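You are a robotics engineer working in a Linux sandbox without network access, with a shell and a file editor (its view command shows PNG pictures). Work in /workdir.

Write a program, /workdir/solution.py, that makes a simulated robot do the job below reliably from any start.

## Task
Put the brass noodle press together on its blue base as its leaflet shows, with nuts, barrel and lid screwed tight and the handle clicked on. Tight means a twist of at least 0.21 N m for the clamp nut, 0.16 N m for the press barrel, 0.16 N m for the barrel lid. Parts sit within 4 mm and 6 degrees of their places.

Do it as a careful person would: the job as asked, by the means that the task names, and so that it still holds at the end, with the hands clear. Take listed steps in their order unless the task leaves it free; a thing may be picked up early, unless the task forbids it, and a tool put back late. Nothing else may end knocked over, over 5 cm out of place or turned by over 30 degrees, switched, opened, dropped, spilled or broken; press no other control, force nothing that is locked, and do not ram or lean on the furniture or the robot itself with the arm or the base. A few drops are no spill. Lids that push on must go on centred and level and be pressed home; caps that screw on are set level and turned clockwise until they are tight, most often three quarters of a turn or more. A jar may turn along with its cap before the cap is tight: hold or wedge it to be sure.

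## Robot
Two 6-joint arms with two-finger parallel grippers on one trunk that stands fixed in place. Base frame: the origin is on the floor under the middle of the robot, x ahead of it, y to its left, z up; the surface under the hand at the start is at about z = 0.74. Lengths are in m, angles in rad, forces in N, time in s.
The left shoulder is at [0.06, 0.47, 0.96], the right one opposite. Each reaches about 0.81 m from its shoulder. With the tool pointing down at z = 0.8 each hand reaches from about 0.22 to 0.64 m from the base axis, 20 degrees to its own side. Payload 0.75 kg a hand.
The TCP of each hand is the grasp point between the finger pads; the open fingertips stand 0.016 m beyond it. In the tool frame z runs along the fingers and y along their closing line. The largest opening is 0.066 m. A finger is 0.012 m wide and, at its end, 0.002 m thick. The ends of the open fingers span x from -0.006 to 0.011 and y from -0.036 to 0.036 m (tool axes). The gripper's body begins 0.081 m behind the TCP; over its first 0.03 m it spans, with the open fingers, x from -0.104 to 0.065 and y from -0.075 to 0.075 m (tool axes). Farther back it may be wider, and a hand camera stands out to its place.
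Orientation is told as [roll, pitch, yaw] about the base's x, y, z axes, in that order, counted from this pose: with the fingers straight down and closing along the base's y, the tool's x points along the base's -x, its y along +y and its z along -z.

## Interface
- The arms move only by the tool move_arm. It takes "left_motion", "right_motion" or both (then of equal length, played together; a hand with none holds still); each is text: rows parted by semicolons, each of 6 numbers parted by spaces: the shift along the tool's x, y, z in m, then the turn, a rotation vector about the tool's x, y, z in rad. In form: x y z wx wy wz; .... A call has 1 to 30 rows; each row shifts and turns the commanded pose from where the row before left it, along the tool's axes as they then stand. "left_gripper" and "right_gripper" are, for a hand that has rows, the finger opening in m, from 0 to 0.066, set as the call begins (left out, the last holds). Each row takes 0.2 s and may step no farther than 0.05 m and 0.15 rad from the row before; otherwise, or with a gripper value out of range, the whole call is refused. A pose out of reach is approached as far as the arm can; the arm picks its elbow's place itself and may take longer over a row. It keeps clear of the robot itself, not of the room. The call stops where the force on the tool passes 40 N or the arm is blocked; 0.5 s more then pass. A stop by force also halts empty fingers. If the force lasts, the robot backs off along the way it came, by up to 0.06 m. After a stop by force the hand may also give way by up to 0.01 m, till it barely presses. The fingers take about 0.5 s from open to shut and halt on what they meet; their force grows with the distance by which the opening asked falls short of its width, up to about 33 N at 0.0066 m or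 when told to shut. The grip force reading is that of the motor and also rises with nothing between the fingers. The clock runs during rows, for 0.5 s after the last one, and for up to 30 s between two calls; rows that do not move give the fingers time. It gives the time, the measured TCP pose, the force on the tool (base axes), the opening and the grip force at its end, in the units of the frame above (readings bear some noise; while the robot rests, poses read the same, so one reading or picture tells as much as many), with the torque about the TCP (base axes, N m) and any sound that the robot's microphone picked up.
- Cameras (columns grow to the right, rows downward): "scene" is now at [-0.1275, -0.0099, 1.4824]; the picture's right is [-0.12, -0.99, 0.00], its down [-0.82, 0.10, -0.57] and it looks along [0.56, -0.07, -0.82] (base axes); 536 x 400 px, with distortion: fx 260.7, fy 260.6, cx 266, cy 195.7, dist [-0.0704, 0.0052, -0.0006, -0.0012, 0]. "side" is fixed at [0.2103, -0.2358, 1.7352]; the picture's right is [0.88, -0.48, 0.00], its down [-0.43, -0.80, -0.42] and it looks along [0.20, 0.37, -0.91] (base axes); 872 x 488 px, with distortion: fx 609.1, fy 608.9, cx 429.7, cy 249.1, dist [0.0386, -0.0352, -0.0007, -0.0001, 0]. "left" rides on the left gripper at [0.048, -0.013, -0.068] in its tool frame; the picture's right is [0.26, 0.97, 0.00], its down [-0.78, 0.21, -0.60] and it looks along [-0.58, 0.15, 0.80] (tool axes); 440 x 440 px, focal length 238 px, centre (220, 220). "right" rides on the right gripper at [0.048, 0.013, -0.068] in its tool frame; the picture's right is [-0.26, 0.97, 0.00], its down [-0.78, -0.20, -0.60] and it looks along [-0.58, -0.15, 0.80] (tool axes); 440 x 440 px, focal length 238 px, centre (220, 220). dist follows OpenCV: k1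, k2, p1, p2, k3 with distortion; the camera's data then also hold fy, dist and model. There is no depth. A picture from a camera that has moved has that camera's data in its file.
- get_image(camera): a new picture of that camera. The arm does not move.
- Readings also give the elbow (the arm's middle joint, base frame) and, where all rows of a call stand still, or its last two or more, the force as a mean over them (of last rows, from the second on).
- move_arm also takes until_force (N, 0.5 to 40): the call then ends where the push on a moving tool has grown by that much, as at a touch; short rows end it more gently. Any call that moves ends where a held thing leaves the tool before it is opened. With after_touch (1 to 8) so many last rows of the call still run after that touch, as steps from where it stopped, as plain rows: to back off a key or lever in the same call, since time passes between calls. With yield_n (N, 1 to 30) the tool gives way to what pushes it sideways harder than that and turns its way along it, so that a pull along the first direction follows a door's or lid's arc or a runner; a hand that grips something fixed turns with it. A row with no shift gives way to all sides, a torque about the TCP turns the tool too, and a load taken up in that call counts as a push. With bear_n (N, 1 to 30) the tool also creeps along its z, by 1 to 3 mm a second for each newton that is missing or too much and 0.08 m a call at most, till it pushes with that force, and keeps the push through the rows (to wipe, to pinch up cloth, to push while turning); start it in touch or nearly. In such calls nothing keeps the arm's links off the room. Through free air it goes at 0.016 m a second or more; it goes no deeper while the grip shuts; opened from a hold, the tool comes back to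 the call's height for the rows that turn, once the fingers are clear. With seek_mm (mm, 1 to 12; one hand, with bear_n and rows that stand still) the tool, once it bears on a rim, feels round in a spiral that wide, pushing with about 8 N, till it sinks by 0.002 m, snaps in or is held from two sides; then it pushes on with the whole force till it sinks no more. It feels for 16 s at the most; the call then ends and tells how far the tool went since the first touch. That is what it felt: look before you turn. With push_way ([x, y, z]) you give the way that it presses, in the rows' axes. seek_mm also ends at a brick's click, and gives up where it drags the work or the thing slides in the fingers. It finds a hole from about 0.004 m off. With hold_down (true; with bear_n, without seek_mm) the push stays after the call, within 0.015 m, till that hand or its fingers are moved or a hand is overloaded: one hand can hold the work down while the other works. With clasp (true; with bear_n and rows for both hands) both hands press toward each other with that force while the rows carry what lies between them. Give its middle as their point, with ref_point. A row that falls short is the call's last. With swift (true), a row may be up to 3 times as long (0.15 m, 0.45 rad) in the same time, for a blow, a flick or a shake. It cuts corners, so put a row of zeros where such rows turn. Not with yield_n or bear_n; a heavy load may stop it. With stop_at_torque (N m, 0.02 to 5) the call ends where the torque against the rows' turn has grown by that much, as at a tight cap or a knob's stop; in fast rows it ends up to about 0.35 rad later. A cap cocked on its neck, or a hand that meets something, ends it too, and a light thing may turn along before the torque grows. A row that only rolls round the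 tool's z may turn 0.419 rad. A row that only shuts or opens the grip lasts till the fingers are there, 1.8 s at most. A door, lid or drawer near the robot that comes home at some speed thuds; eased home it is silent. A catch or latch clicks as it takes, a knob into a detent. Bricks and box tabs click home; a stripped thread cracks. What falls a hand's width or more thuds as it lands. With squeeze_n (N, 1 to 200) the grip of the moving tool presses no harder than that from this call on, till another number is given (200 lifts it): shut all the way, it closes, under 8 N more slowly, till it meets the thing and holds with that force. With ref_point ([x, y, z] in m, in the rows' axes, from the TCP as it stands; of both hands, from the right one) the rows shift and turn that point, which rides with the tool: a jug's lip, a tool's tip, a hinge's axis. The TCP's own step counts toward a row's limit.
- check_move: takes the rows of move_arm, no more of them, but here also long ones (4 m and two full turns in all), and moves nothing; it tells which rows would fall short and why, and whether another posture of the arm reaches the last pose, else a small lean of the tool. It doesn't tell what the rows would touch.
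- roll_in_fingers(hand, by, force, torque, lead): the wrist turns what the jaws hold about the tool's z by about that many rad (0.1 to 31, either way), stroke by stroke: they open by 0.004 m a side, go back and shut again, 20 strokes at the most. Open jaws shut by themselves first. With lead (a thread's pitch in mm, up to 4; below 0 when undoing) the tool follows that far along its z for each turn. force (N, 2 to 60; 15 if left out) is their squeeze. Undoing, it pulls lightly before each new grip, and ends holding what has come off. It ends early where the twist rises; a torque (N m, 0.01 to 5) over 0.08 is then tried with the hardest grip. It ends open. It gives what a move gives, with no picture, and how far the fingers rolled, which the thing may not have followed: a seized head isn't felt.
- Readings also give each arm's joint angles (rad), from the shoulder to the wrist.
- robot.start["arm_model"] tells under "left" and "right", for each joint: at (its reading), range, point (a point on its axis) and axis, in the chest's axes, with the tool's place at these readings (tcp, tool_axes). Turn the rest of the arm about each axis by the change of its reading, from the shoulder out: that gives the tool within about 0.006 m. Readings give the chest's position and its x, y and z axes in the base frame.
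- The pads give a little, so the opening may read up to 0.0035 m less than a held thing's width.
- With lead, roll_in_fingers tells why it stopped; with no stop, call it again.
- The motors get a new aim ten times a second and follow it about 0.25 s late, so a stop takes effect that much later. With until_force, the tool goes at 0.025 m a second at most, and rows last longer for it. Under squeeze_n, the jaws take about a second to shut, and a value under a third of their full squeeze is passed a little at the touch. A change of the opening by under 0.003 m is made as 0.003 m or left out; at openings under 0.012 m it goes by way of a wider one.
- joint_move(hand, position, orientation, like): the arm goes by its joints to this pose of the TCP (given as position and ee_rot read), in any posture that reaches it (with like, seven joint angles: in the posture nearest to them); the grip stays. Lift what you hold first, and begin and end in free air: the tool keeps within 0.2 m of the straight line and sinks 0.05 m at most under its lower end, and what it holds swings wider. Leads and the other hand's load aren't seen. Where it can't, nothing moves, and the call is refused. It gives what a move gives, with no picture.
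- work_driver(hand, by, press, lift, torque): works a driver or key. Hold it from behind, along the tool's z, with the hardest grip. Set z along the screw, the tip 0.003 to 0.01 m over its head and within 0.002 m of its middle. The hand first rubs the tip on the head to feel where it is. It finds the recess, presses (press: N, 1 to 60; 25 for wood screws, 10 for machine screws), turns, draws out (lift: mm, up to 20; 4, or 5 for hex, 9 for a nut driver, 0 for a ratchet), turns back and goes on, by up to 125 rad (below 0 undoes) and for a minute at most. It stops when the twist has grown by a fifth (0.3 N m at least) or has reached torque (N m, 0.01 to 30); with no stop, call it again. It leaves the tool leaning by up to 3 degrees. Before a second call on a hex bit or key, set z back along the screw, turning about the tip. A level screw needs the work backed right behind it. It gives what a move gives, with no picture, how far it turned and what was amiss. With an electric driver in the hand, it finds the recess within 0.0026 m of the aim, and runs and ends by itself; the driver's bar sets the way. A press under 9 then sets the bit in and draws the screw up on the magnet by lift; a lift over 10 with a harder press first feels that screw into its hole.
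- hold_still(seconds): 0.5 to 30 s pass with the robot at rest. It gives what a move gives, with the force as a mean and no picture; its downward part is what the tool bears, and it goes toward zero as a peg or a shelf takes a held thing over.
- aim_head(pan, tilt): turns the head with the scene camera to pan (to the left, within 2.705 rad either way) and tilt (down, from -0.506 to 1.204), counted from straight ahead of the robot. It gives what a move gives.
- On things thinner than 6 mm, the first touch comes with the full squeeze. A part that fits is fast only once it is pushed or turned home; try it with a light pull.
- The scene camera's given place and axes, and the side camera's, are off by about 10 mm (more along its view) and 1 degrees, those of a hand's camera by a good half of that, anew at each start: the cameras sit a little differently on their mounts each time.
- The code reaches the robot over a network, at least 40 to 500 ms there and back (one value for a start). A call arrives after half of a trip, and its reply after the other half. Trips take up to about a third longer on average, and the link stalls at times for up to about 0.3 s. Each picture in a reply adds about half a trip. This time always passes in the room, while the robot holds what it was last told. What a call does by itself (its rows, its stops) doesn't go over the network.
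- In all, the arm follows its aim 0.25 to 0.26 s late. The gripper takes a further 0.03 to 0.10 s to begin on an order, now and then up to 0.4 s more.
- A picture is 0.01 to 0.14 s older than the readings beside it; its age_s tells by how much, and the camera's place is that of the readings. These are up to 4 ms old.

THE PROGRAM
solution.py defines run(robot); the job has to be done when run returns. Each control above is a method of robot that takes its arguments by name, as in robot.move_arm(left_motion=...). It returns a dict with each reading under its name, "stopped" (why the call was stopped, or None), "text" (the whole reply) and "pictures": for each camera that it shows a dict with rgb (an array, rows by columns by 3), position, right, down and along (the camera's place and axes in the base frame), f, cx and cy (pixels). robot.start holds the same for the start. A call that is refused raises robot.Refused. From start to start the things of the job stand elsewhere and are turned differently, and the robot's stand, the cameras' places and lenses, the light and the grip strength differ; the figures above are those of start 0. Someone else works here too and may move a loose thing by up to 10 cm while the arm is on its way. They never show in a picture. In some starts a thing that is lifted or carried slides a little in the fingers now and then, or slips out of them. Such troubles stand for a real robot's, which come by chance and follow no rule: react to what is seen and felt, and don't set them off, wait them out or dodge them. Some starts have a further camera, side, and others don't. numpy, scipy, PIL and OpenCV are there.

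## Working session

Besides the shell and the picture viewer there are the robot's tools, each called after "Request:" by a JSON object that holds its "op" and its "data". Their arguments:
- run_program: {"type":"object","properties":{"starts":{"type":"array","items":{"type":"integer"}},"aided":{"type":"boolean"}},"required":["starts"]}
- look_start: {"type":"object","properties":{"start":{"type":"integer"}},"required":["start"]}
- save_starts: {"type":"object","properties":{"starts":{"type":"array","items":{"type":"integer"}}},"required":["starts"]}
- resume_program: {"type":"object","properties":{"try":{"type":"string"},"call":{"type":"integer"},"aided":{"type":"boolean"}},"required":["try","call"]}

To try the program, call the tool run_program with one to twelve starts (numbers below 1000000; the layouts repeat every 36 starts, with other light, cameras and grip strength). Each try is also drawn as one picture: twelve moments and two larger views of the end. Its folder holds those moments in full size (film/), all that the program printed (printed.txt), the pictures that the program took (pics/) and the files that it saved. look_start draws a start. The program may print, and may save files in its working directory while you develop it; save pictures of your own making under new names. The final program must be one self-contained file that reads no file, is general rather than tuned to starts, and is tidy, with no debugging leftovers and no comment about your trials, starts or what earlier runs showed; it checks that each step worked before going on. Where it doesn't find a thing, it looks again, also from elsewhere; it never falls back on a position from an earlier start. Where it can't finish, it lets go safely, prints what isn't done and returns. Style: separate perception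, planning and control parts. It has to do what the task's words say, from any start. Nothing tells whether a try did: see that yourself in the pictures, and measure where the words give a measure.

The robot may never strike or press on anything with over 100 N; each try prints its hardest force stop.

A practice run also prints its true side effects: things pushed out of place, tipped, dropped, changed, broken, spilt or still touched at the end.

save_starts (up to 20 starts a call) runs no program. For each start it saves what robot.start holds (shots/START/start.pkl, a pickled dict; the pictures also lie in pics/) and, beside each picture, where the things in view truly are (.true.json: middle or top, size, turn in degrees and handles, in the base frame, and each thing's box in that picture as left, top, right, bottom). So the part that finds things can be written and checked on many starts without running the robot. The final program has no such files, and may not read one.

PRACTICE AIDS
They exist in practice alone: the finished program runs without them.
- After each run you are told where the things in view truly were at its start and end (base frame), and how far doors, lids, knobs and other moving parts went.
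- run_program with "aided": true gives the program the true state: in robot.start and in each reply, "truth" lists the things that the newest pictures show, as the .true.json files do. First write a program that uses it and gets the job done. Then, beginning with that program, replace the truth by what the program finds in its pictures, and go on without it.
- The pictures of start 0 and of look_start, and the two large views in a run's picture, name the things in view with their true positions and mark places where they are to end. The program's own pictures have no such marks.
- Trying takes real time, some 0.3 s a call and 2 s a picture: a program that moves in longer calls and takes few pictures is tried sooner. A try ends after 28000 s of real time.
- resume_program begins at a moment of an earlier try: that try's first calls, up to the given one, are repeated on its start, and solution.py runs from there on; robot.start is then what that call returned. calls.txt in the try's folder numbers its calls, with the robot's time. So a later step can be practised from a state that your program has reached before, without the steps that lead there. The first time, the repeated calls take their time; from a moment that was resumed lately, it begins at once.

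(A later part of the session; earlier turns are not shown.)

```bash
cd /workdir; cat src/f_handling.py
```

```text
# ======================================================================================
# Control: taking, carrying and putting down
# ======================================================================================

PARKED = np.array([0.15, -0.5, 1.75, 0.0, 1.75, 0.0])


class Handler:
    def __init__(self, link, finder, planner):
        self.world, self.link, self.finder, self.planner = link.world, link, finder, planner
        self.arms = {hand: Arm(hand, link) for hand in HANDS}
        self.grasps = dict.fromkeys(HANDS)
        self.attempt = None

    def held_by(self, arm):
        return next((t for t in self.world.known() if t.parent is arm.model), None)

    def has_clicked(self, thing):
        return SEATS[thing.name].clicks and self.link.snapped

    def expect(self, arm, finished):
        """Checks that a motion ran to its end, and that the hand still has what it carries."""
        held = self.held_by(arm)
        if held and (self.link.stopped_by("left the tool") or arm.opening < self.grasps[arm.name].width - 0.008):
            self.lose(held)
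        if not finished:
            raise Trouble("the %s hand was stopped" % arm.name)

    def lose(self, thing, how="slipped out of the fingers"):
        if not self.has_clicked(thing):
            self.world.put(thing, raised(thing.pose(), (TABLE - thing.place[2]) * thing.held), on_table_spread(0.01))
            thing.missed = thing.fallen = True
        raise Trouble("the %s %s" % (thing.name, how))

    def travel(self, arm, joints, opening=None):
        held = self.held_by(arm)
        points, room = gripper_points(max(arm.opening, opening or 0))
        if held:
            cargo = held.shape.outline(held.local)[::2]
            points, room = np.vstack([points, cargo]), np.r_[room, np.zeros(len(cargo))]
        far = norm((forward(arm.name, joints) - forward(arm.name, arm.joints))[:2, 3]) > 0.04
        lowest = TABLE + (0.16 if far and not held else 0)
        path = self.planner.route(arm.model, joints, (points, room), self.planner.obstacles(held), lowest)
        self.expect(arm, arm.follow(path, grip=opening))

    def rise(self, arm, height):
        way = UP if self.held_by(arm) else withdrawal(arm.pose())
        steps = np.linspace(0, height, int(height / 0.012) + 2)[1:]
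        self.expect(arm, arm.follow([self.planner.displaced(arm.model, arm.joints, way * step) for step in steps]))

    def lift(self, arm, part, least):
        """Lifts the held part straight up; from its seat, until it is free of the press."""
        way = self.planner.seat_pose(part.name, SEATS[part.name].clear + 0.008)[:3, 3] - part.place
        self.rise(arm, max(least, way[2]) if norm(way[:2]) < 0.03 else least)

    def park(self, arm):
        if np.abs(arm.joints - PARKED).max() > 0.1:
            self.travel(arm, PARKED)

    def use(self, hand):
        """The arm of a hand, with the other one out of its way."""
        for other in self.arms.values():
            if other.name != hand.name:
                self.park(other)
        return self.arms[hand.name]

    def look(self, arm):
        view = arm.look()
        self.finder.follow(view)
        held = self.held_by(arm)
        if held and self.finder.is_absent(view, held):
            self.lose(held)
        return view

    def look_at_press(self, arm):
        view = self.look(arm)
        if self.world["base"].missed:
            raise Trouble("the base is not where it was")
        return view

    def approach(self, move, height):
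        """Brings the open hand over the thing of a move; returns the arm."""
        arm, thing = self.use(move.hand), move.start.thing
        tool = move.start.stance(move.hand, move.grasp).tool
        thing.local = spun(thing.local, heading((inverse(thing.pose()) @ tool @ inverse(move.grasp.tool))[:3, 0]))
        before, self.attempt = thing.place, (move.hand, tool)
        self.travel(arm, arm.model.joints_to_reach(withdrawn(tool, height)), move.grasp.opening)
        self.grasps[arm.name] = move.grasp
        self.look(arm)
        if thing.missed or self.world["base"].missed or norm(thing.place - before) > 0.008:
            raise Trouble("the %s is not where it was" % thing.name)
        return arm

    def take_hold(self, arm, thing, tool):
        """Lowers the open fingers round a thing and shuts them."""
        height = (arm.pose() - tool)[:3, 3] @ withdrawal(tool)
        if height > 5 * MM:
            arm.settle(withdrawn(tool, height), 1.5 * MM, PINCH, tries=2)
            self.expect(arm, arm.move(withdrawn(tool, 1.5 * MM), step=0.007))
        arm.settle(tool, 1.2 * MM, PINCH, tries=4)
        if arm.pose()[2, 3] > tool[2, 3] + 4.5 * MM:
            raise Trouble("the fingers came down on something at the %s" % thing.name)
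        if not -0.0055 < arm.grip(0) - self.grasps[arm.name].width < 0.003:
            raise Trouble("the %s is not between the fingers" % thing.name)

    def pick(self, move):
        thing, grasp = move.start.thing, move.grasp
        arm = self.approach(move, APPROACH)
        self.take_hold(arm, thing, thing.pose() @ grasp.tool)
        local = inverse(arm.pose()) @ thing.pose()
        local[1, 3] -= apply(local @ grasp.tool, PINCH)[1]
        self.world.put(thing, arm.pose() @ local, IN_HAND_SPREAD, arm.model)
        self.lift(arm, thing, 0.03)
        self.look(arm)
        return arm

    def stance_with(self, arm, place):
        """The pose that the held thing is to take at a place, and the stance for it, as it lies in the hand."""
        for grasp in (self.grasps[arm.name].as_held(place.thing), self.grasps[arm.name]):
            stance = place.stance(arm.model, grasp)
            if stance.cost < np.inf:
                self.attempt = (arm.model, stance.tool)
                return stance.tool @ inverse(grasp.tool), stance
        raise Trouble("the %s lies badly in the hand" % place.thing.name)

    def let_go(self, arm):
        arm.relax()
        arm.grip(self.grasps[arm.name].opening)

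    def put_down(self, arm, place):
        thing = place.thing
        T, _ = self.stance_with(arm, place)

        def tool(height):
            at = T @ inverse(thing.local)
            tips = apply(at, finger_points(arm.opening, 1).tolist() + finger_points(arm.opening, -1).tolist())
            return raised(at, height + max(0, TABLE - tips[:, 2].min()))

        self.travel(arm, arm.model.joints_to_reach(tool(0.025)))
        self.look(arm)
        self.expect(arm, arm.move(tool(0.004), step=0.007))
        self.expect(arm, arm.push([tool(0.002), tool(0)], 2))
        self.world.put(thing, T, on_table_spread(2.5 * MM, 3 * DEG))
        self.let_go(arm)
        self.rise(arm, APPROACH)
        self.look(arm)

    def set_down_here(self, arm, thing):
        """Lowers a held thing until it meets something, and leaves it there."""
        for _ in range(12):
            if not arm.move(raised(arm.pose(), -0.025), step=0.005, free=False, until_force=12) or arm.bears():
                break
        self.world.put(thing, thing.pose(), SEATED_SPREAD)
        thing.missed = thing.fallen = True

    def recover(self, last_resort=False):
        """After a trouble: puts down what a hand holds, and leaves both hands open and clear."""
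        self.planner.failed += [self.attempt] if self.attempt else []
        self.attempt = None
        for arm in self.arms.values():
            held, grasp = self.held_by(arm), self.grasps[arm.name]
            if held and self.has_clicked(held):
                self.world.put(held, held.pose(), SEATED_SPREAD, self.world["base"])
                held = None
            if held and not last_resort:
                self.lift(arm, held, 0.01)
                self.put_down(arm, self.planner.way_down(held, arm.model, grasp.as_held(held)))
            elif grasp:
                if held:
                    self.set_down_here(arm, held)
                if arm.opening < grasp.opening - 3 * MM or arm.bears():
                    self.let_go(arm)
                if arm.pose()[2, 3] < TABLE + 0.3:
                    self.rise(arm, APPROACH)


# ======================================================================================
# Control: seating, screwing and clicking the parts
# ======================================================================================

FAST_TURN, SLOW_TURN = 0.11, 0.07
STOP_TORQUE = 0.3
FIRM_READING = 0.45


class Fitter(Handler):
    def height_of(self, part):
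        return part.place[2] - self.world["base"].place[2]

    def turn_of(self, part):
        """How far a seated part is turned from the way it belongs, counterclockwise."""
        return wrap(heading(part.local[:3, 0]), part.shape.period) if part.shape.period else 0.0

    def is_seated(self, part):
        return part.known and part.parent is self.world["base"]

    def pin(self, part, height):
        """Takes it that a part sits squarely on its seat at this height, and that the press may have slid."""
        base, lean = self.world["base"], 0.5 * MM / max(part.shape.radius, part.shape.height)
        spread = np.r_[lean / 2, lean / 2, 0.4 * DEG, 0.7 * MM, 0.7 * MM, 0.8 * MM]
        self.world.put(part, self.planner.centred_pose(part.name, height), spread, base)
        self.world.loosen(base, on_table_spread(1.2 * MM, 0.7 * DEG))

    def insert(self, arm, place):
        """Lowers the held part onto its seat and keeps hold of it; returns the stance that it has there."""
        part, seat, base = place.thing, place.seat, self.world["base"]
        T, stance = self.stance_with(arm, place)
        turn = pose(base.pose()[:3, :3].T @ T[:3, :3])

        def tool(guide, height, aside=(0, 0)):
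            centred = self.planner.centred_pose(part.name, height, guide)
            return shifted(centred, np.r_[aside, 0]) @ turn @ inverse(part.local)

        guide, self.link.snapped = seat.gates[0][1], False
        self.travel(arm, arm.model.joints_to_reach(tool(guide, seat.clear + 0.015)))
        self.look_at_press(arm)
        self._check_hold(arm, part, tool(guide, seat.rests), tool(guide, seat.clear))
        for height, guide in seat.gates:
            self._pass_gate(arm, part, functools.partial(tool, guide), height)
        way = np.arange(self.height_of(part), seat.rests, -0.004)
        self.expect(arm, arm.push([tool(guide, h) for h in np.r_[way, seat.rests]], 3))
        through = seat.rests + max(3 * MM, 2 * MM + seat.drop)
        if not self._works_down(arm, part, functools.partial(tool, guide), through, (1, 2, 3, 4)):
            raise Trouble("the %s does not go down to its seat" % part.name)
        self.world.put(part, tool(guide, seat.rests) @ part.local, SEATED_SPREAD, base)
        self.world.loosen(base, on_table_spread(1.2 * MM, 0.7 * DEG))
        return stance

    def _check_hold(self, arm, part, *tools):
        """Makes sure that the hand, holding a part as it does now, can take these poses."""
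        body, obstacles = gripper_points(arm.opening), self.planner.obstacles(part)
        for T in tools:
            joints = arm.model.joints_to_reach(T)
            in_reach = within_limits(joints) and joints[2] >= 0.42
            if not in_reach or self.planner.clearance(arm.model, joints, body, obstacles) < -3 * MM:
                raise Trouble("the %s lies badly in the hand" % part.name)

    def _pass_gate(self, arm, part, tool, gate):
        """Takes a part down past a rim; where it catches there, lifts it, looks and aims anew."""
        over, below = gate + 4 * MM, max(SEATS[part.name].rests, gate - 7 * MM)
        for radii in ((), (1, 2), (), (2, 3, 4)):
            self.expect(arm, arm.move(tool(over + MM), step=0.005))
            arm.settle(tool(over), 1.2 * MM, part.local[:3, 3], tries=2)
            self.look_at_press(arm)
            if arm.bears() and self.height_of(part) > over + 4 * MM:
                raise Trouble("the %s meets something over its seat" % part.name)
            arm.settle(tool(over), 0.7 * MM, part.local[:3, 3], tries=4)
            self.expect(arm, arm.push([tool(h) for h in np.linspace(over, below, 6)], 1.5))
            if self._works_down(arm, part, tool, (gate + below) / 2, radii):
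                return
        raise Trouble("the %s does not go onto its seat" % part.name)

    def _works_down(self, arm, part, tool, through, radii):
        """Whether a part sinks under a height, if need be while it is moved round in circles of these radii in mm."""
        if self.height_of(part) > through:
            self.look_at_press(arm)
        for radius, half in itertools.product(radii, (0, np.pi)):
            if self.height_of(part) > through:
                asides = [radius * MM * rot_z(half + a)[:2, 0] for a in np.arange(1, 7) * np.pi / 6]
                self.expect(arm, arm.push([tool(through - MM, aside) for aside in asides], 3))
        seat = SEATS[part.name]
        return self.height_of(part) <= max(through, seat.rests + 2 * MM + seat.drop if radii else 0)

    def _arc(self, part, tool, angle, step=FAST_TURN):
        """Tool poses that turn a part clockwise by an angle and follow its thread."""
        seat, middle = SEATS[part.name], self.planner.centred_pose(part.name, 0)[:3, 3]
        spare = max(0.0, self.height_of(part) - seat.home)
        angles = np.linspace(0, angle, int(abs(angle) / step) + 2)
        return [shifted(pose(rot_z(-a)) @ shifted(tool, -middle), middle - UP * sink)
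                for a, sink in zip(angles, np.minimum(spare, seat.pitch * angles / (2 * np.pi)))]

    def _turn(self, arm, part, tool, angle, step=FAST_TURN):
        """Turns the gripped part and lets go; returns the tool poses passed, and whether the part resisted."""
        arc = self._arc(part, tool, angle, step)
        finished = arm.push(arc[1:], 2, stop_at_torque=STOP_TORQUE if angle > 0 else 1.0)
        resisted = self.link.stopped_by("torque") or finished and angle > 0 and arm.twist() > FIRM_READING
        if not finished:
            if not resisted:
                raise Trouble("the hand was stopped in turning the %s" % part.name)
            arc = arc[:1 + int(np.argmin([norm(twist_between(arm.pose(), T)[:3]) for T in arc]))]
        self.let_go(arm)
        self.pin(part, self.height_of(part) + arc[-1][2, 3] - arc[0][2, 3])
        return arc, resisted

    def start_thread(self, arm, part, stroke):
        """Gives a part that is still in the fingers its first turn."""
        self._turn(arm, part, arm.pose(), max(stroke, SPIN_STEP))

    def screw_home(self, part):
        """Turns a seated part stroke by stroke until, right down on its seat, it has twice stopped the hand."""
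        seat, move = SEATS[part.name], self.planner.hold_in_place(part)
        stance = move.start.stance(move.hand, move.grasp)
        arm = self.approach(move, move.start.rise)
        pinch = apply(move.grasp.tool, PINCH)
        in_seat = inverse(move.start.T) @ stance.tool

        def tool():
            return self.planner.centred_pose(part.name, self.height_of(part)) @ in_seat

        turned, stops = 0.0, []
        while turned < 2 * np.pi * ((seat.rests - seat.home) / seat.pitch + 2.5):
            longest, step = np.inf, FAST_TURN
            if any(stops) or self.height_of(part) < seat.home + 1.2 * MM:
                longest, step = 50 * DEG if any(stops) else 110 * DEG, SLOW_TURN
            self._take_seated(arm, part, shifted(tool(), apply(part.pose(), pinch) - apply(tool(), PINCH)))
            arc, resisted = self._turn(arm, part, tool(), min(stance.stroke, longest), step)
            turned, stops = turned + step * len(arc), stops[-2:] + [resisted]
            self.expect(arm, arm.follow([arm.model.joints_to_reach(T) for T in arc[::-1]]))
            view = self.look_at_press(arm)
            if resisted or part.match < 0.35:
                self.check_seat([view], part, felt=True)
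            if sum(stops) >= 2:
                if self.height_of(part) < (seat.rests + 2 * seat.home) / 3 + 0.7 * MM:
                    return self.rise(arm, APPROACH)
                self._back_off(arm, part, tool, stance.stroke, turned + np.pi)
                raise Trouble("the %s jammed on its thread" % part.name)
        self.inspect(arm, part)
        if self.height_of(part) > seat.rests - MM:
            self.world.put(part, part.pose(), SEATED_SPREAD)
        raise Trouble("the %s does not get tight" % part.name)

    def _take_seated(self, arm, part, tool):
        """Takes hold of a part on its seat; if the fingers miss it, it is to be looked for anew."""
        try:
            self.take_hold(arm, part, tool)
        except Trouble:
            self.lose(part, "is not to be felt on its seat")

    def _back_off(self, arm, part, tool, stroke, angle):
        """Undoes a part that has started crooked."""
        for _ in range(int(angle / stroke) + 1):
            arc = self._arc(part, tool(), stroke)
            self.expect(arm, arm.follow([arm.model.joints_to_reach(T) for T in arc]))
            self.take_hold(arm, part, arc[-1])
            self._turn(arm, part, arc[-1], -stroke)
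            self.look(arm)

    def click_home(self, arm, part):
        """Presses the gripped part down, harder and harder, until it snaps in."""
        seat, tool = SEATS[part.name], arm.pose()
        for force in (6, 10, 14, 18, 22, 26, 30):
            sunk = max(0.0, tool[2, 3] - arm.pose()[2, 3])
            if self.has_clicked(part) or sunk > seat.rests - seat.home + 4 * MM:
                break
            if not arm.push([raised(tool, -sunk - 1.5 * MM)] * 2, force):
                break
        part.local[2, 3] = seat.home if self.has_clicked(part) else seat.rests

    def adjust(self, part):
        """Takes hold of a seated part that clicks, to press it home or else to turn it the way it belongs."""
        move = self.planner.hold_in_place(part, self.turn_of(part))
        arm = self.approach(move, move.start.rise)
        tool, angle = part.pose() @ move.grasp.tool, np.clip(self.turn_of(part), -30 * DEG, 30 * DEG)
        self._check_hold(arm, part, self._arc(part, tool, angle)[-1])
        self.take_hold(arm, part, tool)
        if self.is_home(part):
            self._turn(arm, part, arm.pose(), angle, SLOW_TURN)
        else:
            self.click_home(arm, part)
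            self.let_go(arm)
        self.rise(arm, APPROACH)

    def is_home(self, part):
        return self.has_clicked(part) or self.height_of(part) < SEATS[part.name].home + 1.5 * MM

    def inspect(self, arm, part):
        self.rise(arm, 0.02)
        self.check_seat([self.look_at_press(arm)], part)

    def sits_well(self, part, T):
        """Whether a part at T is on its seat, as nearly as sight can tell."""
        seat, base = SEATS[part.name], self.world["base"].pose()
        aside, lean, high = seat.play
        off = T[:3, 3] - self.planner.centred_pose(part.name, seat.rests)[:3, 3]
        turn = wrap(heading(T[:3, 0]) - heading(base[:3, 0]), part.shape.period) if part.shape.period else 0.0
        return (norm(off[:2]) < aside and seat.home - seat.rests - 0.01 < off[2] < high
                and angle_between(T[:3, 2], UP) < lean and (abs(turn) < 4 * DEG or seat.clicks))

    def check_seat(self, views, part, felt=False):
        """Checks that a part sits on its seat; one that the fingers have just felt there may be too faint to see."""
        height = self.height_of(part)
        if not self.finder.find_seated(views, part, *self.planner.seated_poses(part.name)):
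            if not felt:
                self.lose(part, "is not on its seat")
            self.pin(part, height)
        if not (self.sits_well(part, part.pose()) or self.has_clicked(part)):
            self.lose(part, "sits askew")

    def place_found(self, part, T, views):
        """Takes it that a lost part is at T, be that on the table, on other things or on its seat."""
        flat = shifted(self.planner.rest_like(part, T), np.r_[T[:2, 3], TABLE])
        if norm(twist_between(flat, T)[:3]) < 3 * DEG and norm(flat[:3, 3] - T[:3, 3]) < 2 * MM:
            self.world.put(part, flat, on_table_spread(2.5 * MM, 2 * DEG))
        else:
            self.world.put(part, T, 2 * SEATED_SPREAD)
        self.world.refit(views, [t for t in self.finder.parts() if not t.missed])
        if part.name in SEATS and self.sits_well(part, part.pose()):
            self.world.put(part, part.pose(), SEATED_SPREAD, self.world["base"])
```

```bash
cd /workdir; cat tools/build.sh; cat exp/full.py; cat exp/slip.py; cat exp/flip.py; cat tools/dev.py; ls runs/028_start*/ | head -40
```

```text
#!/bin/bash
# usage: build.sh [experiment file]  -> solution.py with dev harness ; build.sh final -> clean
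cd /workdir
if [ "$1" = final ]; then cat src/*.py > solution.py; else cat src/*.py tools/dev.py $@ > solution.py; fi
python3 -c "import ast;ast.parse(open('solution.py').read())"
REPLAY = ()
def trace(job, r):
    W = job.world; depth = [0]
    def brief(x):
        if isinstance(x, (Thing, Arm, HandModel)): return x.name
        if isinstance(x, Move): return 'move(%s %s c%.1f tilt%.0f%s)' % (x.start.thing.name, x.hand.name, x.cost, angle_between(x.start.stance(x.hand, x.grasp).tool[:3, 2], -UP) / DEG, '' if not x.goal else ' ->seat' if x.goal.seat else ' ->%s %s' % (x.goal.T[:2, 3].round(3), 'ULF'[x.goal.turns]))
        if isinstance(x, float): return '%.4g' % x
        return ''
    def state(arm, part=None):
        h = arm.name; t = job.fitter.held_by(arm) or part; s = 'w%.1f F%s M%.2f' % (arm.opening / MM, np.round(r.last[h + '_contact_force']).astype(int), r.last[h + '_torque'][2])
        if t and t.known and W['base'].known:
            T = inverse(W['base'].pose()) @ t.pose(); s += ' %s%s lean%s' % (t.name, (T[:3, 3] / MM).round(1), (T[:2, 2] / DEG).round(1))
        return s
    def wrap_(obj, name):
        f = getattr(obj, name)
        def g(*a, **k):
            arm = next((x for x in a if isinstance(x, Arm)), None); part = next((x for x in a if isinstance(x, Thing)), None)
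            log('%d t%.0f' % (r.n, r.last['time_s']), ' ' * depth[0] + name, *filter(None, map(brief, a)), state(arm, part) if arm and name in ('let_go',) else ''); depth[0] += 1; t0 = _time.process_time()
            try: out = f(*a, **k)
            except Trouble as e: log('%d' % r.n, ' ' * depth[0], 'TROUBLE in', name, e, state(arm, part) if arm else ''); raise
            except Exception: import traceback; log('CRASH', traceback.format_exc()); raise
            finally: depth[0] -= 1
            if name == '_turn': log('      turned %.0f' % (sum(norm(twist_between(p, q)[:3]) for p, q in itertools.pairwise(out[0])) / DEG), 'RESISTED' * bool(out[1]))
            elif arm and name in ('insert', '_works_down', 'inspect', 'click_home', 'put_down'): log('      after', name, state(arm, part), *([out, a[-1]] if name == '_works_down' else []))
            elif name == 'check_seat': log('      seat', state(job.fitter.arms['left'], part).split('M')[-1], '%.2f' % part.match, 'turn %.1f' % (job.fitter.turn_of(part) / DEG))
            if name in ('survey', 'find_missing') and _time.process_time() - t0 > .5: log('      things', '; '.join('%s %s%s' % (t.name, t.shape.middle(t.pose()).round(3), ' LF'[attitude(t.pose())].strip()) for t in W.known()), 'cpu %.0f' % (_time.process_time() - t0))
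            return out
        setattr(obj, name, g)
    for n in ('survey', 'find_missing', 'fit', 'search', 'clear_hands', 'review_press'): wrap_(job, n)
    for n in ('pick', 'put_down', 'insert', '_pass_gate', '_works_down', 'adjust', '_turn', 'screw_home', '_back_off', 'check_seat', 'click_home', 'inspect', 'let_go', 'approach'): wrap_(job.fitter, n)
    ap = globals()['apart']; n_ = [0]
    def ap2(shape, offers, *a):
        out = ap(shape, offers, *a)
        show = lambda l: '; '.join('%.2f %s %s%.0f' % (s, (shape.middle(T) - UP * TABLE).round(3), 'ULF'[attitude(T)], angle_between(T[:3, 2], UP) / DEG) for s, T in l)
        log('%d        %s' % (r.n, 'flat ' if a else 'final'), show(out[:4]), *([] if a else ['|| by way', show(ap(shape, offers, lambda A, B: attitude(A) != attitude(B))[1:3])])); return out
    globals()['apart'] = ap2
    sh = W.shift_hand
    def sh2(view, by): log('          SHIFT HAND', (by / MM).round(1)); sh(view, by)
    W.shift_hand = sh2
    follow = job.finder.follow
    def f2(view):
        c0 = view.camera.copy(); before = {t: t.local.copy() for t in job.finder.parts()}; follow(view); d = twist_between(c0, view.camera); s = ''
        for t, L in before.items():
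            e = twist_between(L, t.local)
            if t.seen > 40 or t.missed or t.held: s += ' %s%s%.2f' % (t.name[:2] + t.name[3:][-1:] * (t.kind == 'nut'), '!MISSED' if t.missed else '*' if t.held else ':', t.match) + ('(%.1fmm %.1fdeg)' % (norm(e[3:]) / MM, norm(e[:3]) / DEG) if norm(e[3:]) > 1.5 * MM or norm(e[:3]) > 2 * DEG else '')
        log('%d        look %s %.1fdeg %.1fmm%s' % (r.n, view.hand.name[0], norm(d[:3]) / DEG, norm(d[3:]) / MM, s))
        if OVERLAY: cv2.imwrite(OVERLAY + 'ov%04d.jpg' % r.n, overlay(W, view))
    job.finder.follow = f2
OVERLAY = './'
def run(robot):
    global LOG
    LOG = open('dev.txt', 'w'); r = DevRobot(robot, *REPLAY); job = Job(r); trace(job, r); job.run(); log('END', r.n, r.last['time_s'], 'cpu', _time.process_time())
# practice only: lets go of a carried part on its way, to exercise the recovery
def sabotage(job, r, chance, lean, seed):
    F, W = job.fitter, job.world; rng = np.random.default_rng(seed); dropped = set(); travel = F.travel
    def travel2(arm, joints, opening=None):
        held = F.held_by(arm)
        if held and held.name not in dropped and rng.random() < chance.get(held.kind, 0):
            dropped.add(held.name); follow = arm.follow
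            def follow2(path, **k):
                del arm.follow
                n = max(1, int(len(path) * rng.uniform(0.05, 1.0))); follow(path[:n])
                if lean and held.place[2] > TABLE + .05:
                    arm.move(arm.pose() @ pose(rot_y(rng.uniform(-1, 1) * lean * DEG)))
                log('%d SABOTAGE' % r.n, held.name, held.place.round(3), 'from base', apply(inverse(W['base'].pose()), held.place).round(3))
                arm.follow(path[n:n + 1] or [arm.joints], grip=min(OPEN, arm.opening + 0.007)); arm.send([arm.command] * 2, grip=OPEN)
                F.lose(held)
            arm.follow = follow2
        return travel(arm, joints, opening)
    F.travel = travel2
def go_on(job):
    job.persist(job.survey, 3)
    for name in SEATS:
        try: job.persist(functools.partial(job.fit, job.world[name]), 5)
        except Trouble as e:
            print('FAILED', name, e); log('FAILED', name, e); job.clear_hands(); job.done.append(name)
            if name not in ('dish', 'nut 1', 'nut 2', 'die'): break
            t = job.world[name]; t.local = None; globals()['PARTS'] = tuple(p for p in PARTS if p != name)
def run(robot):
    global LOG
    LOG = open('dev.txt', 'w'); r = DevRobot(robot, *REPLAY); job = Job(r); trace(job, r)
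    seed = int(1e4 * abs(r.start['left_position'][0] + 7 * r.start['right_position'][1]))
    sabotage(job, r, dict(dish=.5, bridge=.3, nut=.7, die=.8, barrel=.3, plunger=.4, lid=.7, handle=.7), 15, seed)
    go_on(job); log('END', r.n, r.last['time_s'], 'cpu', _time.process_time())
# practice only: turns parts over with the planner, then lets the job find and right them
def upset(job, r, name, rests):
    F, P, W = job.fitter, job.planner, job.world; part = W[name]
    for rest in rests:
        here = Place(P, part, part.pose()); best = Move(np.inf)
        for spot in P.free_spots(part, np.array([.3, .5 * part.place[1]]), [np.eye(4)], 8):
            goals = list(P._laid_at(part, spot)) if rest == 'side' else [Place(P, part, spot @ part.shape.upside_down)]
            for goal in goals:
                if rest == 'side' and len(rests) > 1 and not P.transfer(part, goal, Place(P, part, spot @ part.shape.upside_down)).hand: continue
                m = P.transfer(part, here, goal, best.cost)
                if m.hand: best = m
            if best.cost < 7: break
        if not best.hand: log('UPSET', name, rest, 'no way'); return
        arm = F.pick(best); F.put_down(arm, best.goal); log('%d UPSET' % r.n, name, rest, part.shape.middle(part.pose()).round(3))
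    part.missed = part.fallen = True
def run(robot):
    global LOG
    LOG = open('dev.txt', 'w'); r = DevRobot(robot, *REPLAY); job = Job(r); trace(job, r); job.survey(); job.find_missing(); W = job.world
    for name, rests in (('nut 1', ('side', 'top')), ('nut 2', ('side',)), ('die', ('side',)), ('lid', ('side', 'top')), ('handle', ('side',))):
        part = W[name]
        try:
            upset(job, r, name, rests); job.find_missing()
            for k in range(3):
                if attitude(part.pose()) == UPRIGHT: break
                m = job.planner._first_move(part, 2.5 + 1.5 * k)
                if not m.hand: log('NO MOVE', name); break
                job.fitter.put_down(job.fitter.pick(m), m.goal)
            part.missed = part.fallen = True; job.find_missing(); log('%d RESULT' % r.n, name, 'ULF'[attitude(part.pose())])
        except Trouble as e:
            log('RESULT', name, 'trouble', e); job.clear_hands()
    log('END', r.n, r.last['time_s'], 'cpu', _time.process_time())


# ---- development harness (not part of the final program) ----
import pickle as _pickle, glob as _glob, time as _time, os as _os


def load_log(folder, pictures=True):
    """The recorded calls of a try, with pictures."""
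    f = open(folder + '/log.pkl', 'rb'); first = _pickle.load(f)
    if isinstance(first, tuple): start, calls = first[:2]
    else:
        start, calls = first, []
        while True:
            try: calls.append(_pickle.load(f))
            except EOFError: break
    if pictures:
        for name, kw, reply in calls: decode(reply)
    return start, calls


def decode(reply):
    for cam, pic in (reply.get('pictures') or {}).items():
        if 'png' in pic: pic['rgb'] = cv2.imdecode(pic.pop('png'), 1)
    return reply


LOG = None
def log(*a):
    if LOG: print(*a, file=LOG, flush=True)


class DevRobot:
    def __init__(self, robot, replay=None, upto=0):
        self.robot = robot; self.n = 0; self.queue = []; self.last = None
        self.Refused = robot.Refused if robot else RuntimeError
        if replay:
            self.start, calls = load_log(replay, False); self.queue = calls[:upto] if upto else calls
        else: self.start = robot.start
        self.file = open('log.pkl', 'wb') if robot else None
        self.keep(dict(self.start)); self.last = self.start

    def keep(self, what):
        if self.file: _pickle.dump(what, self.file); self.file.flush()

    def __getattr__(self, name):
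        def call(**kw):
            if self.queue:
                n, k, reply = self.queue.pop(0); self.keep((n, k, reply)); reply = decode(reply)
                if n != name: raise SystemExit(f'replay mismatch at call {self.n+1}: {n} was {name}')
            elif self.robot is None: raise SystemExit('end of log')
            else:
                reply = dict(getattr(self.robot, name)(**kw)); keep = dict(reply)
                if reply.get('pictures'):
                    keep['pictures'] = {c: {**{k: v for k, v in p.items() if k != 'rgb'}, 'png': cv2.imencode('.png', np.asarray(p['rgb']))[1]} for c, p in reply['pictures'].items()}
                self.keep((name, kw, keep))
            self.n += 1
            if 'time_s' in reply and name != 'get_image': self.last = reply
            for l in reply['text'].split('\n'):
                k = l.split(':')[0]
                if (k not in reply or isinstance(reply[k], str)) and 'mean force' not in k and l != 'taken' and 'stops so far' not in k: log(f'   !! [{self.n}] {l[:200]}')
            return reply
        return call


def overlay(world, view, things=None, z=1):
    im = cv2.resize(view.rgb[..., ::-1], None, fx=z, fy=z, interpolation=cv2.INTER_CUBIC)
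    im = (255 * (im / 255.) ** .8).astype(np.uint8)
    for t in things or world.known():
        e = world.visible_edges(view, t.shape, t.pose(), t)
        if not len(e): continue
        loc = moved_edges(inverse(view.camera), e); uv, n, _ = view.trace(loc[:, :3], loc[:, 3:6])
        k = view.sees(uv) & (loc[:, 2] > .02)
        if not k.any(): continue
        _, w = view.match(uv[k], n[k], 1.)
        for u, ww in zip(uv[k], w):
            cv2.circle(im, tuple(np.round(((u + .5) * z - .5) * 8).astype(int)), 5, (0, 255, 0) if ww > .3 else (0, 0, 255), -1, cv2.LINE_AA, 3)
    return im


np.set_printoptions(precision=4, suppress=True, linewidth=200)
TRUE_NAMES = {'base': 'press base', 'dish': 'enamel dish', 'bridge': 'press bridge', 'die': 'pierced die', 'barrel': 'press barrel', 'plunger': 'plunger', 'lid': 'barrel lid', 'handle': 'cross handle'}


def true_poses(things):
    """name -> pose, from a truth list."""
    out = {}; back = {v: k for k, v in TRUE_NAMES.items()}; back.update({'pot stand': 'stand', 'press leaflet': 'leaflet', 'flame spreader': 'spreader', 'filler cap': 'cap', 'wick knob': 'knob'})
    for t in things:
        n = back.get(t['name'])
        if t['name'] == 'clamp nut': n = 'nut 2' if 'nut 1' in out else 'nut 1'
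        if n is None: continue
        R = rot_z(t['yaw'] * DEG) @ rot_y(t['tilt'] * DEG)
        out[n] = pose(R, np.array(t['centre']) - R[:, 2] * t['size'][2] / 2)
        if t['tilt'] < 3 and t['foot_top_z'][0] < .7415: out[n][2, 3] = TABLE
    return out


def is_upright(T): return attitude(T) == UPRIGHT


def shot(n):
    import json
    start = _pickle.load(open('/workdir/shots/%d/start.pkl' % n, 'rb')); things = []
    for f in _glob.glob('/workdir/shots/%d/pics/*.true.json' % n):
        d = json.load(open(f))
        for t in (d if isinstance(d, list) else d['things']):
            if not any(u['name'] == t['name'] and norm(np.array(u['centre']) - t['centre']) < .005 for u in things): things.append(t)
    return start, true_poses(things)
runs/028_start4/:
calls.txt
dev.txt
film
film.png
log.pkl
ov0019.jpg
ov0021.jpg
ov0023.jpg
ov0039.jpg
ov0041.jpg
ov0043.jpg
ov0045.jpg
ov0047.jpg
ov0050.jpg
ov0054.jpg
ov0057.jpg
ov0065.jpg
ov0072.jpg
ov0075.jpg
ov0081.jpg
ov0085.jpg
ov0087.jpg
ov0089.jpg
ov0091.jpg
ov0093.jpg
ov0097.jpg
ov0099.jpg
ov0101.jpg
ov0105.jpg
ov0107.jpg
ov0110.jpg
ov0112.jpg
ov0114.jpg
ov0116.jpg
ov0118.jpg
ov0120.jpg
ov0125.jpg
ov0127.jpg
ov0129.jpg
```

```bash
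cd /workdir; for s in 4 9 6; do echo "== $s"; grep -v -E "look |flat |let_go|approach" runs/028_start$s/dev.txt | cut -c1-170 | grep -v "things " | head -70; done | head -150
```

```text
== 4
0 t0 survey 
47 t110 find_missing 
47 t110 pick move(nut 1 right c4.1 tilt45 ->[ 0.303 -0.085] L) 
54 t154 put_down right 
57   TROUBLE in put_down the nut 1 slipped out of the fingers w28.9 F[ -5 -14   3] M0.08
RESULT nut 1 trouble the nut 1 slipped out of the fingers
57 t163 clear_hands 
60 t168 pick move(nut 2 left c6.9 tilt53 ->[0.278 0.041] L) 
72 t199 put_down left 
      after put_down w43.9 F[ 5 -6 -5] M0.05
81 UPSET nut 2 side [0.286 0.047 0.754]
81 t221 find_missing 
81 t221  search 
89        final 0.76 [ 0.307 -0.105  0.008] U0; 0.55 [ 0.183 -0.072  0.015] L90 || by way 0.69 [ 0.307 -0.103  0.008] F180; 0.55 [ 0.183 -0.072  0.015] L90
93        final 0.77 [ 0.308 -0.103  0.008] U0 || by way 0.69 [ 0.308 -0.104  0.008] F180; 0.46 [ 0.305 -0.105  0.014] L131
93 t259  search 
101        final 0.35 [ 0.31  -0.106  0.008] U0; 0.29 [ 0.301 -0.09   0.026] F158; 0.28 [0.286 0.045 0.015] L90 || by way 0.29 [ 0.301 -0.09   0.026] F158; 0.28 [0.286 0.
107        final 0.34 [ 0.308 -0.103  0.008] U0; 0.10 [ 0.298 -0.094  0.03 ] L96; 0.00 [ 0.296 -0.125  0.015] L90 || by way 0.21 [ 0.307 -0.102  0.023] F180; 0.14 [ 0.301
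107 t313  search 
112        final 0.51 [0.233 0.03  0.016] L90; 0.39 [0.292 0.047 0.015] L87; 0.32 [ 0.64  -0.021  0.017] L72 || by way 0.39 [0.292 0.047 0.015] L87; 0.33 [0.232 0.021 0.0
116        final 0.24 [0.227 0.021 0.014] L120 || by way 
120        final 0.28 [0.287 0.044 0.014] L98 || by way 0.24 [0.292 0.047 0.01 ] U31; 0.16 [0.29  0.046 0.01 ] F164
127        final 0.31 [ 0.664 -0.032  0.068] U38; 0.26 [0.663 0.001 0.05 ] L127; 0.24 [ 0.633 -0.015  0.018] L81 || by way 0.26 [0.663 0.001 0.05 ] L127; 0.24 [ 0.633 -0.
127 t386  search 
131        final 0.47 [ 0.585 -0.437  0.093] L86; 0.34 [ 0.446 -0.364  0.128] L82; 0.15 [ 0.628 -0.501  0.013] U35 || by way 0.34 [ 0.446 -0.364  0.128] L82; 0.16 [ 0.581
135        final 0.23 [ 0.567 -0.441  0.125] U0; 0.18 [ 0.569 -0.413  0.124] L90; 0.04 [ 0.564 -0.462  0.102] U16 || by way 0.21 [ 0.582 -0.432  0.128] L85; 0.04 [ 0.564 
139        final 0.25 [ 0.449 -0.363  0.124] L90; 0.18 [ 0.466 -0.381  0.111] L94; 0.16 [ 0.424 -0.362  0.13 ] U37; 0.13 [ 0.466 -0.366  0.088] L82 || by way 0.20 [ 0.428
139 t423  search 
143        final 0.27 [ 0.422 -0.367  0.125] U0; 0.22 [ 0.205 -0.223  0.016] L89; 0.18 [ 0.336 -0.294  0.042] L90; 0.04 [ 0.452 -0.367  0.126] L113 || by way 0.22 [ 0.205
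143 t435  search 
147        final 0.51 [0.289 0.045 0.015] L90; 0.45 [0.178 0.036 0.015] L76; 0.39 [0.181 0.077 0.015] L90 || by way 0.45 [0.178 0.036 0.015] L76; 0.39 [0.181 0.077 0.015]
154        final 0.38 [0.287 0.044 0.014] L97 || by way 0.24 [0.289 0.047 0.006] U27; 0.22 [0.288 0.044 0.012] F144
158        final 0.36 [0.165 0.051 0.015] L90 || by way 
162        final 0.32 [0.165 0.083 0.015] L90; 0.13 [0.185 0.064 0.014] F146 || by way 0.13 [0.185 0.064 0.014] F146
162 t498  search 
166        final 0.34 [0.668 0.121 0.039] U35; 0.33 [ 0.668 -0.031  0.065] U0 || by way 0.33 [ 0.668 -0.031  0.065] U0; 0.29 [0.673 0.123 0.042] L90
170        final 0.41 [0.668 0.123 0.035] U0; 0.19 [0.679 0.121 0.066] L90 || by way 0.37 [0.667 0.121 0.036] L91; 0.33 [0.667 0.121 0.047] F180
177        final 0.32 [ 0.668 -0.032  0.066] L90; 0.32 [ 0.678 -0.018  0.085] U36; 0.26 [ 0.691 -0.053  0.116] L90 || by way 0.32 [ 0.678 -0.018  0.085] U36; 0.31 [ 0.663
177 t550  search 
183        final 0.52 [0.663 0.127 0.041] F180; 0.23 [0.451 0.099 0.033] L108 || by way 0.50 [0.664 0.127 0.035] U0; 0.36 [0.671 0.13  0.056] L92
187        final 0.48 [0.668 0.123 0.034] L90; 0.34 [0.684 0.123 0.06 ] L90 || by way 0.43 [0.666 0.125 0.033] U13; 0.40 [0.671 0.122 0.041] F180
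187 t588 pick move(nut 2 left c3.9 tilt42 ->[0.44  0.224] L) 
196   TROUBLE in pick the nut 2 is not between the fingers 
RESULT nut 2 trouble the nut 2 is not between the fingers
196 t629 clear_hands 
199 t634 pick move(die right c4.3 tilt37 ->[ 0.322 -0.05 ] L) 
208 t663 put_down right 
      after put_down w54.7 F[ 3 11 -6] M0.05
217 UPSET die side [ 0.31  -0.044  0.76 ]
217 t682 find_missing 
217 t682  search 
223        final 0.49 [ 0.313 -0.046  0.021] L99; 0.04 [ 0.186 -0.062  0.011] U13; 0.02 [ 0.184 -0.118  0.02 ] L90 || by way 0.33 [ 0.312 -0.044  0.008] U0; 0.04 [ 0.186 
227        final 0.55 [ 0.309 -0.044  0.021] L96; 0.01 [ 0.302 -0.074  0.02 ] L90 || by way 0.31 [ 0.308 -0.043  0.015] U32; 0.01 [ 0.302 -0.074  0.02 ] L90
227 t712 pick move(die right c0.1 tilt6 ->[ 0.279 -0.018] L) 
234 t732 put_down right 
   !! [235] stopped in row 9 (right hand): the held thing left the tool; the commanded pose is now the measured one
235   TROUBLE in put_down the die slipped out of the fingers w0.0 F[ 4  7 -1] M0.01
RESULT die trouble the die slipped out of the fingers
235 t736 clear_hands 
238 t740 pick move(lid right c4.3 tilt45 ->[ 0.429 -0.159] L) 
246 t755 put_down right 
      after put_down w66.0 F[10  3 -5] M-0.09
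255 UPSET lid side [ 0.435 -0.166  0.768]
255 t772 pick move(lid right c6.0 tilt47 ->[ 0.36  -0.154] F) 
258   TROUBLE in pick the lid is not where it was 
RESULT lid trouble the lid is not where it was
258 t788 clear_hands 
259 t790 pick move(handle right c4.4 tilt45 ->[ 0.369 -0.243] L) 
267 t805 put_down right 
      after put_down w23.7 F[ 0 -2 -6] M0.06
== 9
0 t0 survey 
48 t105 find_missing 
48 t105 pick move(nut 1 left c4.8 tilt52 ->[0.303 0.083] L) 
59 t159 put_down left 
61   TROUBLE in put_down the nut 1 slipped out of the fingers w28.8 F[-1  2  2] M-0.04
RESULT nut 1 trouble the nut 1 slipped out of the fingers
61 t165 clear_hands 
64 t170 pick move(nut 2 right c4.3 tilt37 ->[ 0.35  -0.188] L) 
75 t198 put_down right 
78   TROUBLE in put_down the nut 2 slipped out of the fingers w26.8 F[1 2 2] M-0.08
RESULT nut 2 trouble the nut 2 slipped out of the fingers
78 t208 clear_hands 
81 t214 pick move(die right c5.8 tilt38 ->[ 0.278 -0.117] L) 
88 t230 put_down right 
      after put_down w54.8 F[ 4  4 -6] M-0.09
97 UPSET die side [ 0.285 -0.122  0.76 ]
97 t248 find_missing 
97 t248  search 
105        final 0.53 [0.159 0.134 0.019] L121; 0.38 [0.311 0.07  0.015] L90; 0.37 [0.179 0.01  0.019] L72 || by way 0.38 [0.311 0.07  0.015] L90; 0.37 [0.179 0.01  0.019
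109        final 0.21 [0.183 0.167 0.018] L90; 0.11 [0.165 0.129 0.015] L90 || by way 0.11 [0.165 0.129 0.015] L90
113        final 0.32 [0.31  0.07  0.013] L91 || by way 0.29 [0.309 0.065 0.008] U0; 0.27 [0.31  0.067 0.008] F180
117        final 0.27 [0.178 0.025 0.015] L90 || by way 
117 t311  search 
125        final 0.58 [ 0.176 -0.179  0.015] L90; 0.08 [ 0.523 -0.394  0.048] L90 || by way 0.36 [ 0.176 -0.185  0.009] U33; 0.32 [ 0.173 -0.184  0.008] F180
129        final 0.24 [ 0.185 -0.159  0.015] L90; 0.19 [ 0.18  -0.187  0.008] U0 || by way 0.19 [ 0.18  -0.181  0.015] U38; 0.16 [ 0.166 -0.181  0.015] L90
129 t349  search 
135        final 0.53 [ 0.287 -0.126  0.023] L102; 0.32 [ 0.277 -0.04   0.072] U31 || by way 0.32 [ 0.277 -0.04   0.072] U31; 0.29 [ 0.286 -0.124  0.008] U0
139        final 0.54 [ 0.282 -0.122  0.023] L100; 0.01 [ 0.262 -0.142  0.02 ] L90 || by way 0.23 [ 0.285 -0.124  0.008] U0; 0.01 [ 0.262 -0.142  0.02 ] L90
139 t376  search 
145        final 0.50 [0.664 0.176 0.035] U0; 0.44 [0.694 0.102 0.109] F180; 0.40 [0.682 0.042 0.083] U0 || by way 0.50 [0.656 0.172 0.041] F180; 0.44 [0.694 0.102 0.109]
149        final 0.44 [0.668 0.177 0.035] U0; 0.21 [0.66  0.151 0.034] L90 || by way 0.40 [0.656 0.195 0.032] L63; 0.39 [0.662 0.182 0.046] F164
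153        final 0.40 [0.696 0.103 0.116] L54 || by way 0.38 [0.696 0.102 0.108] U17; 0.35 [0.704 0.1   0.117] F180
157        final 0.33 [0.664 0.065 0.054] L90; 0.30 [0.668 0.028 0.064] U14; 0.23 [0.694 0.023 0.102] L90 || by way 0.31 [0.671 0.065 0.059] F142; 0.30 [0.668 0.028 0.064
157        final 0.50 [0.664 0.176 0.035] U0; 0.44 [0.694 0.102 0.109] F180; 0.40 [0.682 0.042 0.083] U0 || by way 0.50 [0.656 0.172 0.041] F180; 0.44 [0.694 0.102 0.109]
161        final 0.46 [0.666 0.18  0.037] U30 || by way 0.39 [0.667 0.179 0.047] F180; 0.24 [0.661 0.196 0.027] L101
161 t450  search 
167        final 0.41 [ 0.65  -0.022  0.036] U38; 0.33 [ 0.559 -0.404  0.125] U0; 0.29 [ 0.617 -0.417  0.015] L90; 0.24 [ 0.813 -0.063  0.011] U26 || by way 0.33 [ 0.559 
171        final 0.37 [ 0.662 -0.017  0.054] L126; 0.22 [ 0.638 -0.012  0.015] L90 || by way 0.35 [ 0.665 -0.016  0.05 ] U35; 0.33 [ 0.663 -0.017  0.055] F161
175        final 0.31 [ 0.539 -0.387  0.133] L94; 0.25 [ 0.576 -0.411  0.133] L90; 0.02 [ 0.541 -0.423  0.109] L90 || by way 0.25 [ 0.576 -0.411  0.133] L90; 0.18 [ 0.562
175 t501  search 
179        final 0.53 [ 0.219 -0.14   0.013] L90; 0.43 [ 0.214 -0.258  0.016] L92 || by way 0.43 [ 0.214 -0.258  0.016] L92; 0.32 [ 0.227 -0.139  0.008] U25
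183        final 0.33 [ 0.202 -0.14   0.015] L90; 0.25 [ 0.227 -0.124  0.016] L120 || by way 0.25 [ 0.227 -0.124  0.016] L120; 0.20 [ 0.223 -0.134  0.008] F180
187        final 0.23 [ 0.231 -0.241  0.015] L90; 0.15 [ 0.22  -0.269  0.008] U0 || by way 0.15 [ 0.212 -0.235  0.008] F180; 0.15 [ 0.22  -0.269  0.008] U0
187 t538  search 
193        final 0.49 [ 0.183 -0.006  0.016] L90; 0.28 [ 0.38  -0.088  0.042] L90; 0.27 [ 0.37  -0.077  0.079] L90 || by way 0.36 [ 0.182 -0.015  0.014] F152; 0.28 [ 0.38
200        final 0.22 [0.165 0.013 0.015] L90; 0.18 [0.206 0.013 0.008] F180 || by way 0.18 [0.206 0.013 0.008] F180; 0.13 [0.205 0.008 0.021] L121
200 t585  search 
207        final 0.41 [0.669 0.033 0.072] L90; 0.40 [0.654 0.164 0.053] U0; 0.40 [0.659 0.067 0.03 ] L90; 0.37 [0.698 0.193 0.111] F162 || by way 0.40 [0.654 0.164 0.053]
          SHIFT HAND [-2.9  7.9  6. ]
211        final 0.40 [0.685 0.041 0.091] F148; 0.39 [0.668 0.031 0.072] L90 || by way 0.39 [0.668 0.031 0.072] L90; 0.37 [0.68  0.044 0.089] U0
215        final 0.37 [0.654 0.173 0.059] F180; 0.30 [0.658 0.16  0.035] L67; 0.27 [0.68  0.177 0.06 ] L90 || by way 0.32 [0.655 0.172 0.053] U8; 0.30 [0.658 0.16  0.035]
219        final 0.44 [0.669 0.066 0.058] U38; 0.39 [0.684 0.073 0.078] L90 || by way 0.39 [0.684 0.073 0.078] L90; 0.37 [0.667 0.066 0.052] L133
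219 t652  search 
223        final 0.52 [0.662 0.309 0.017] L64; 0.40 [0.657 0.182 0.059] F180; 0.31 [0.682 0.185 0.07 ] L122; 0.29 [0.716 0.206 0.132] L90 || by way 0.40 [0.657 0.182 0.05
227        final 0.39 [0.667 0.306 0.035] F143; 0.25 [0.683 0.303 0.056] L86 || by way 0.34 [0.669 0.306 0.031] L60; 0.26 [0.664 0.295 0.035] U0
232        final 0.37 [0.656 0.185 0.054] L90; 0.26 [0.662 0.199 0.027] U0 || by way 0.36 [0.657 0.185 0.057] F161; 0.32 [0.652 0.184 0.053] U0
236        final 0.40 [0.706 0.202 0.109] U0; 0.36 [0.66  0.185 0.059] F147 || by way 0.40 [0.704 0.2   0.116] L90; 0.38 [0.703 0.203 0.117] F180
236 t706  search 
241        final 0.55 [0.214 0.16  0.015] L90; 0.44 [0.242 0.201 0.015] L90; 0.36 [0.229 0.285 0.017] L66 || by way 0.44 [0.242 0.201 0.015] L90; 0.36 [0.229 0.285 0.017]
245        final 0.43 [0.233 0.149 0.019] L106 || by way 0.20 [0.219 0.155 0.011] U19; 0.18 [0.22  0.157 0.01 ] F168
249        final 0.26 [0.23  0.201 0.013] L112; 0.23 [0.233 0.227 0.016] L102 || by way 0.23 [0.233 0.227 0.016] L102; 0.23 [0.226 0.205 0.008] F180
253        final 0.41 [0.236 0.266 0.014] L104; 0.21 [0.219 0.308 0.018] L90 || by way 0.24 [0.219 0.271 0.012] U34; 0.22 [0.217 0.271 0.014] F146
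253   TROUBLE in find_missing the nut 1 is not to be found 
RESULT die trouble the nut 1 is not to be found
253 t755 clear_hands 
254 t760 pick move(lid right c4.4 tilt45 ->[ 0.336 -0.2  ] L) 
264   TROUBLE in pick the lid slipped out of the fingers 
RESULT lid trouble the lid slipped out of the fingers
264 t790 clear_hands 
UPSET handle side no way
== 6
0 t0 survey 
46 t113 find_missing 
46 t113 pick move(nut 1 right c4.6 tilt53 ->[ 0.288 -0.107] L) 
53 t158 put_down right 
56   TROUBLE in put_down the nut 1 slipped out of the fingers w27.0 F[0 1 3] M0.03
RESULT nut 1 trouble the nut 1 slipped out of the fingers
56 t170 clear_hands 
```

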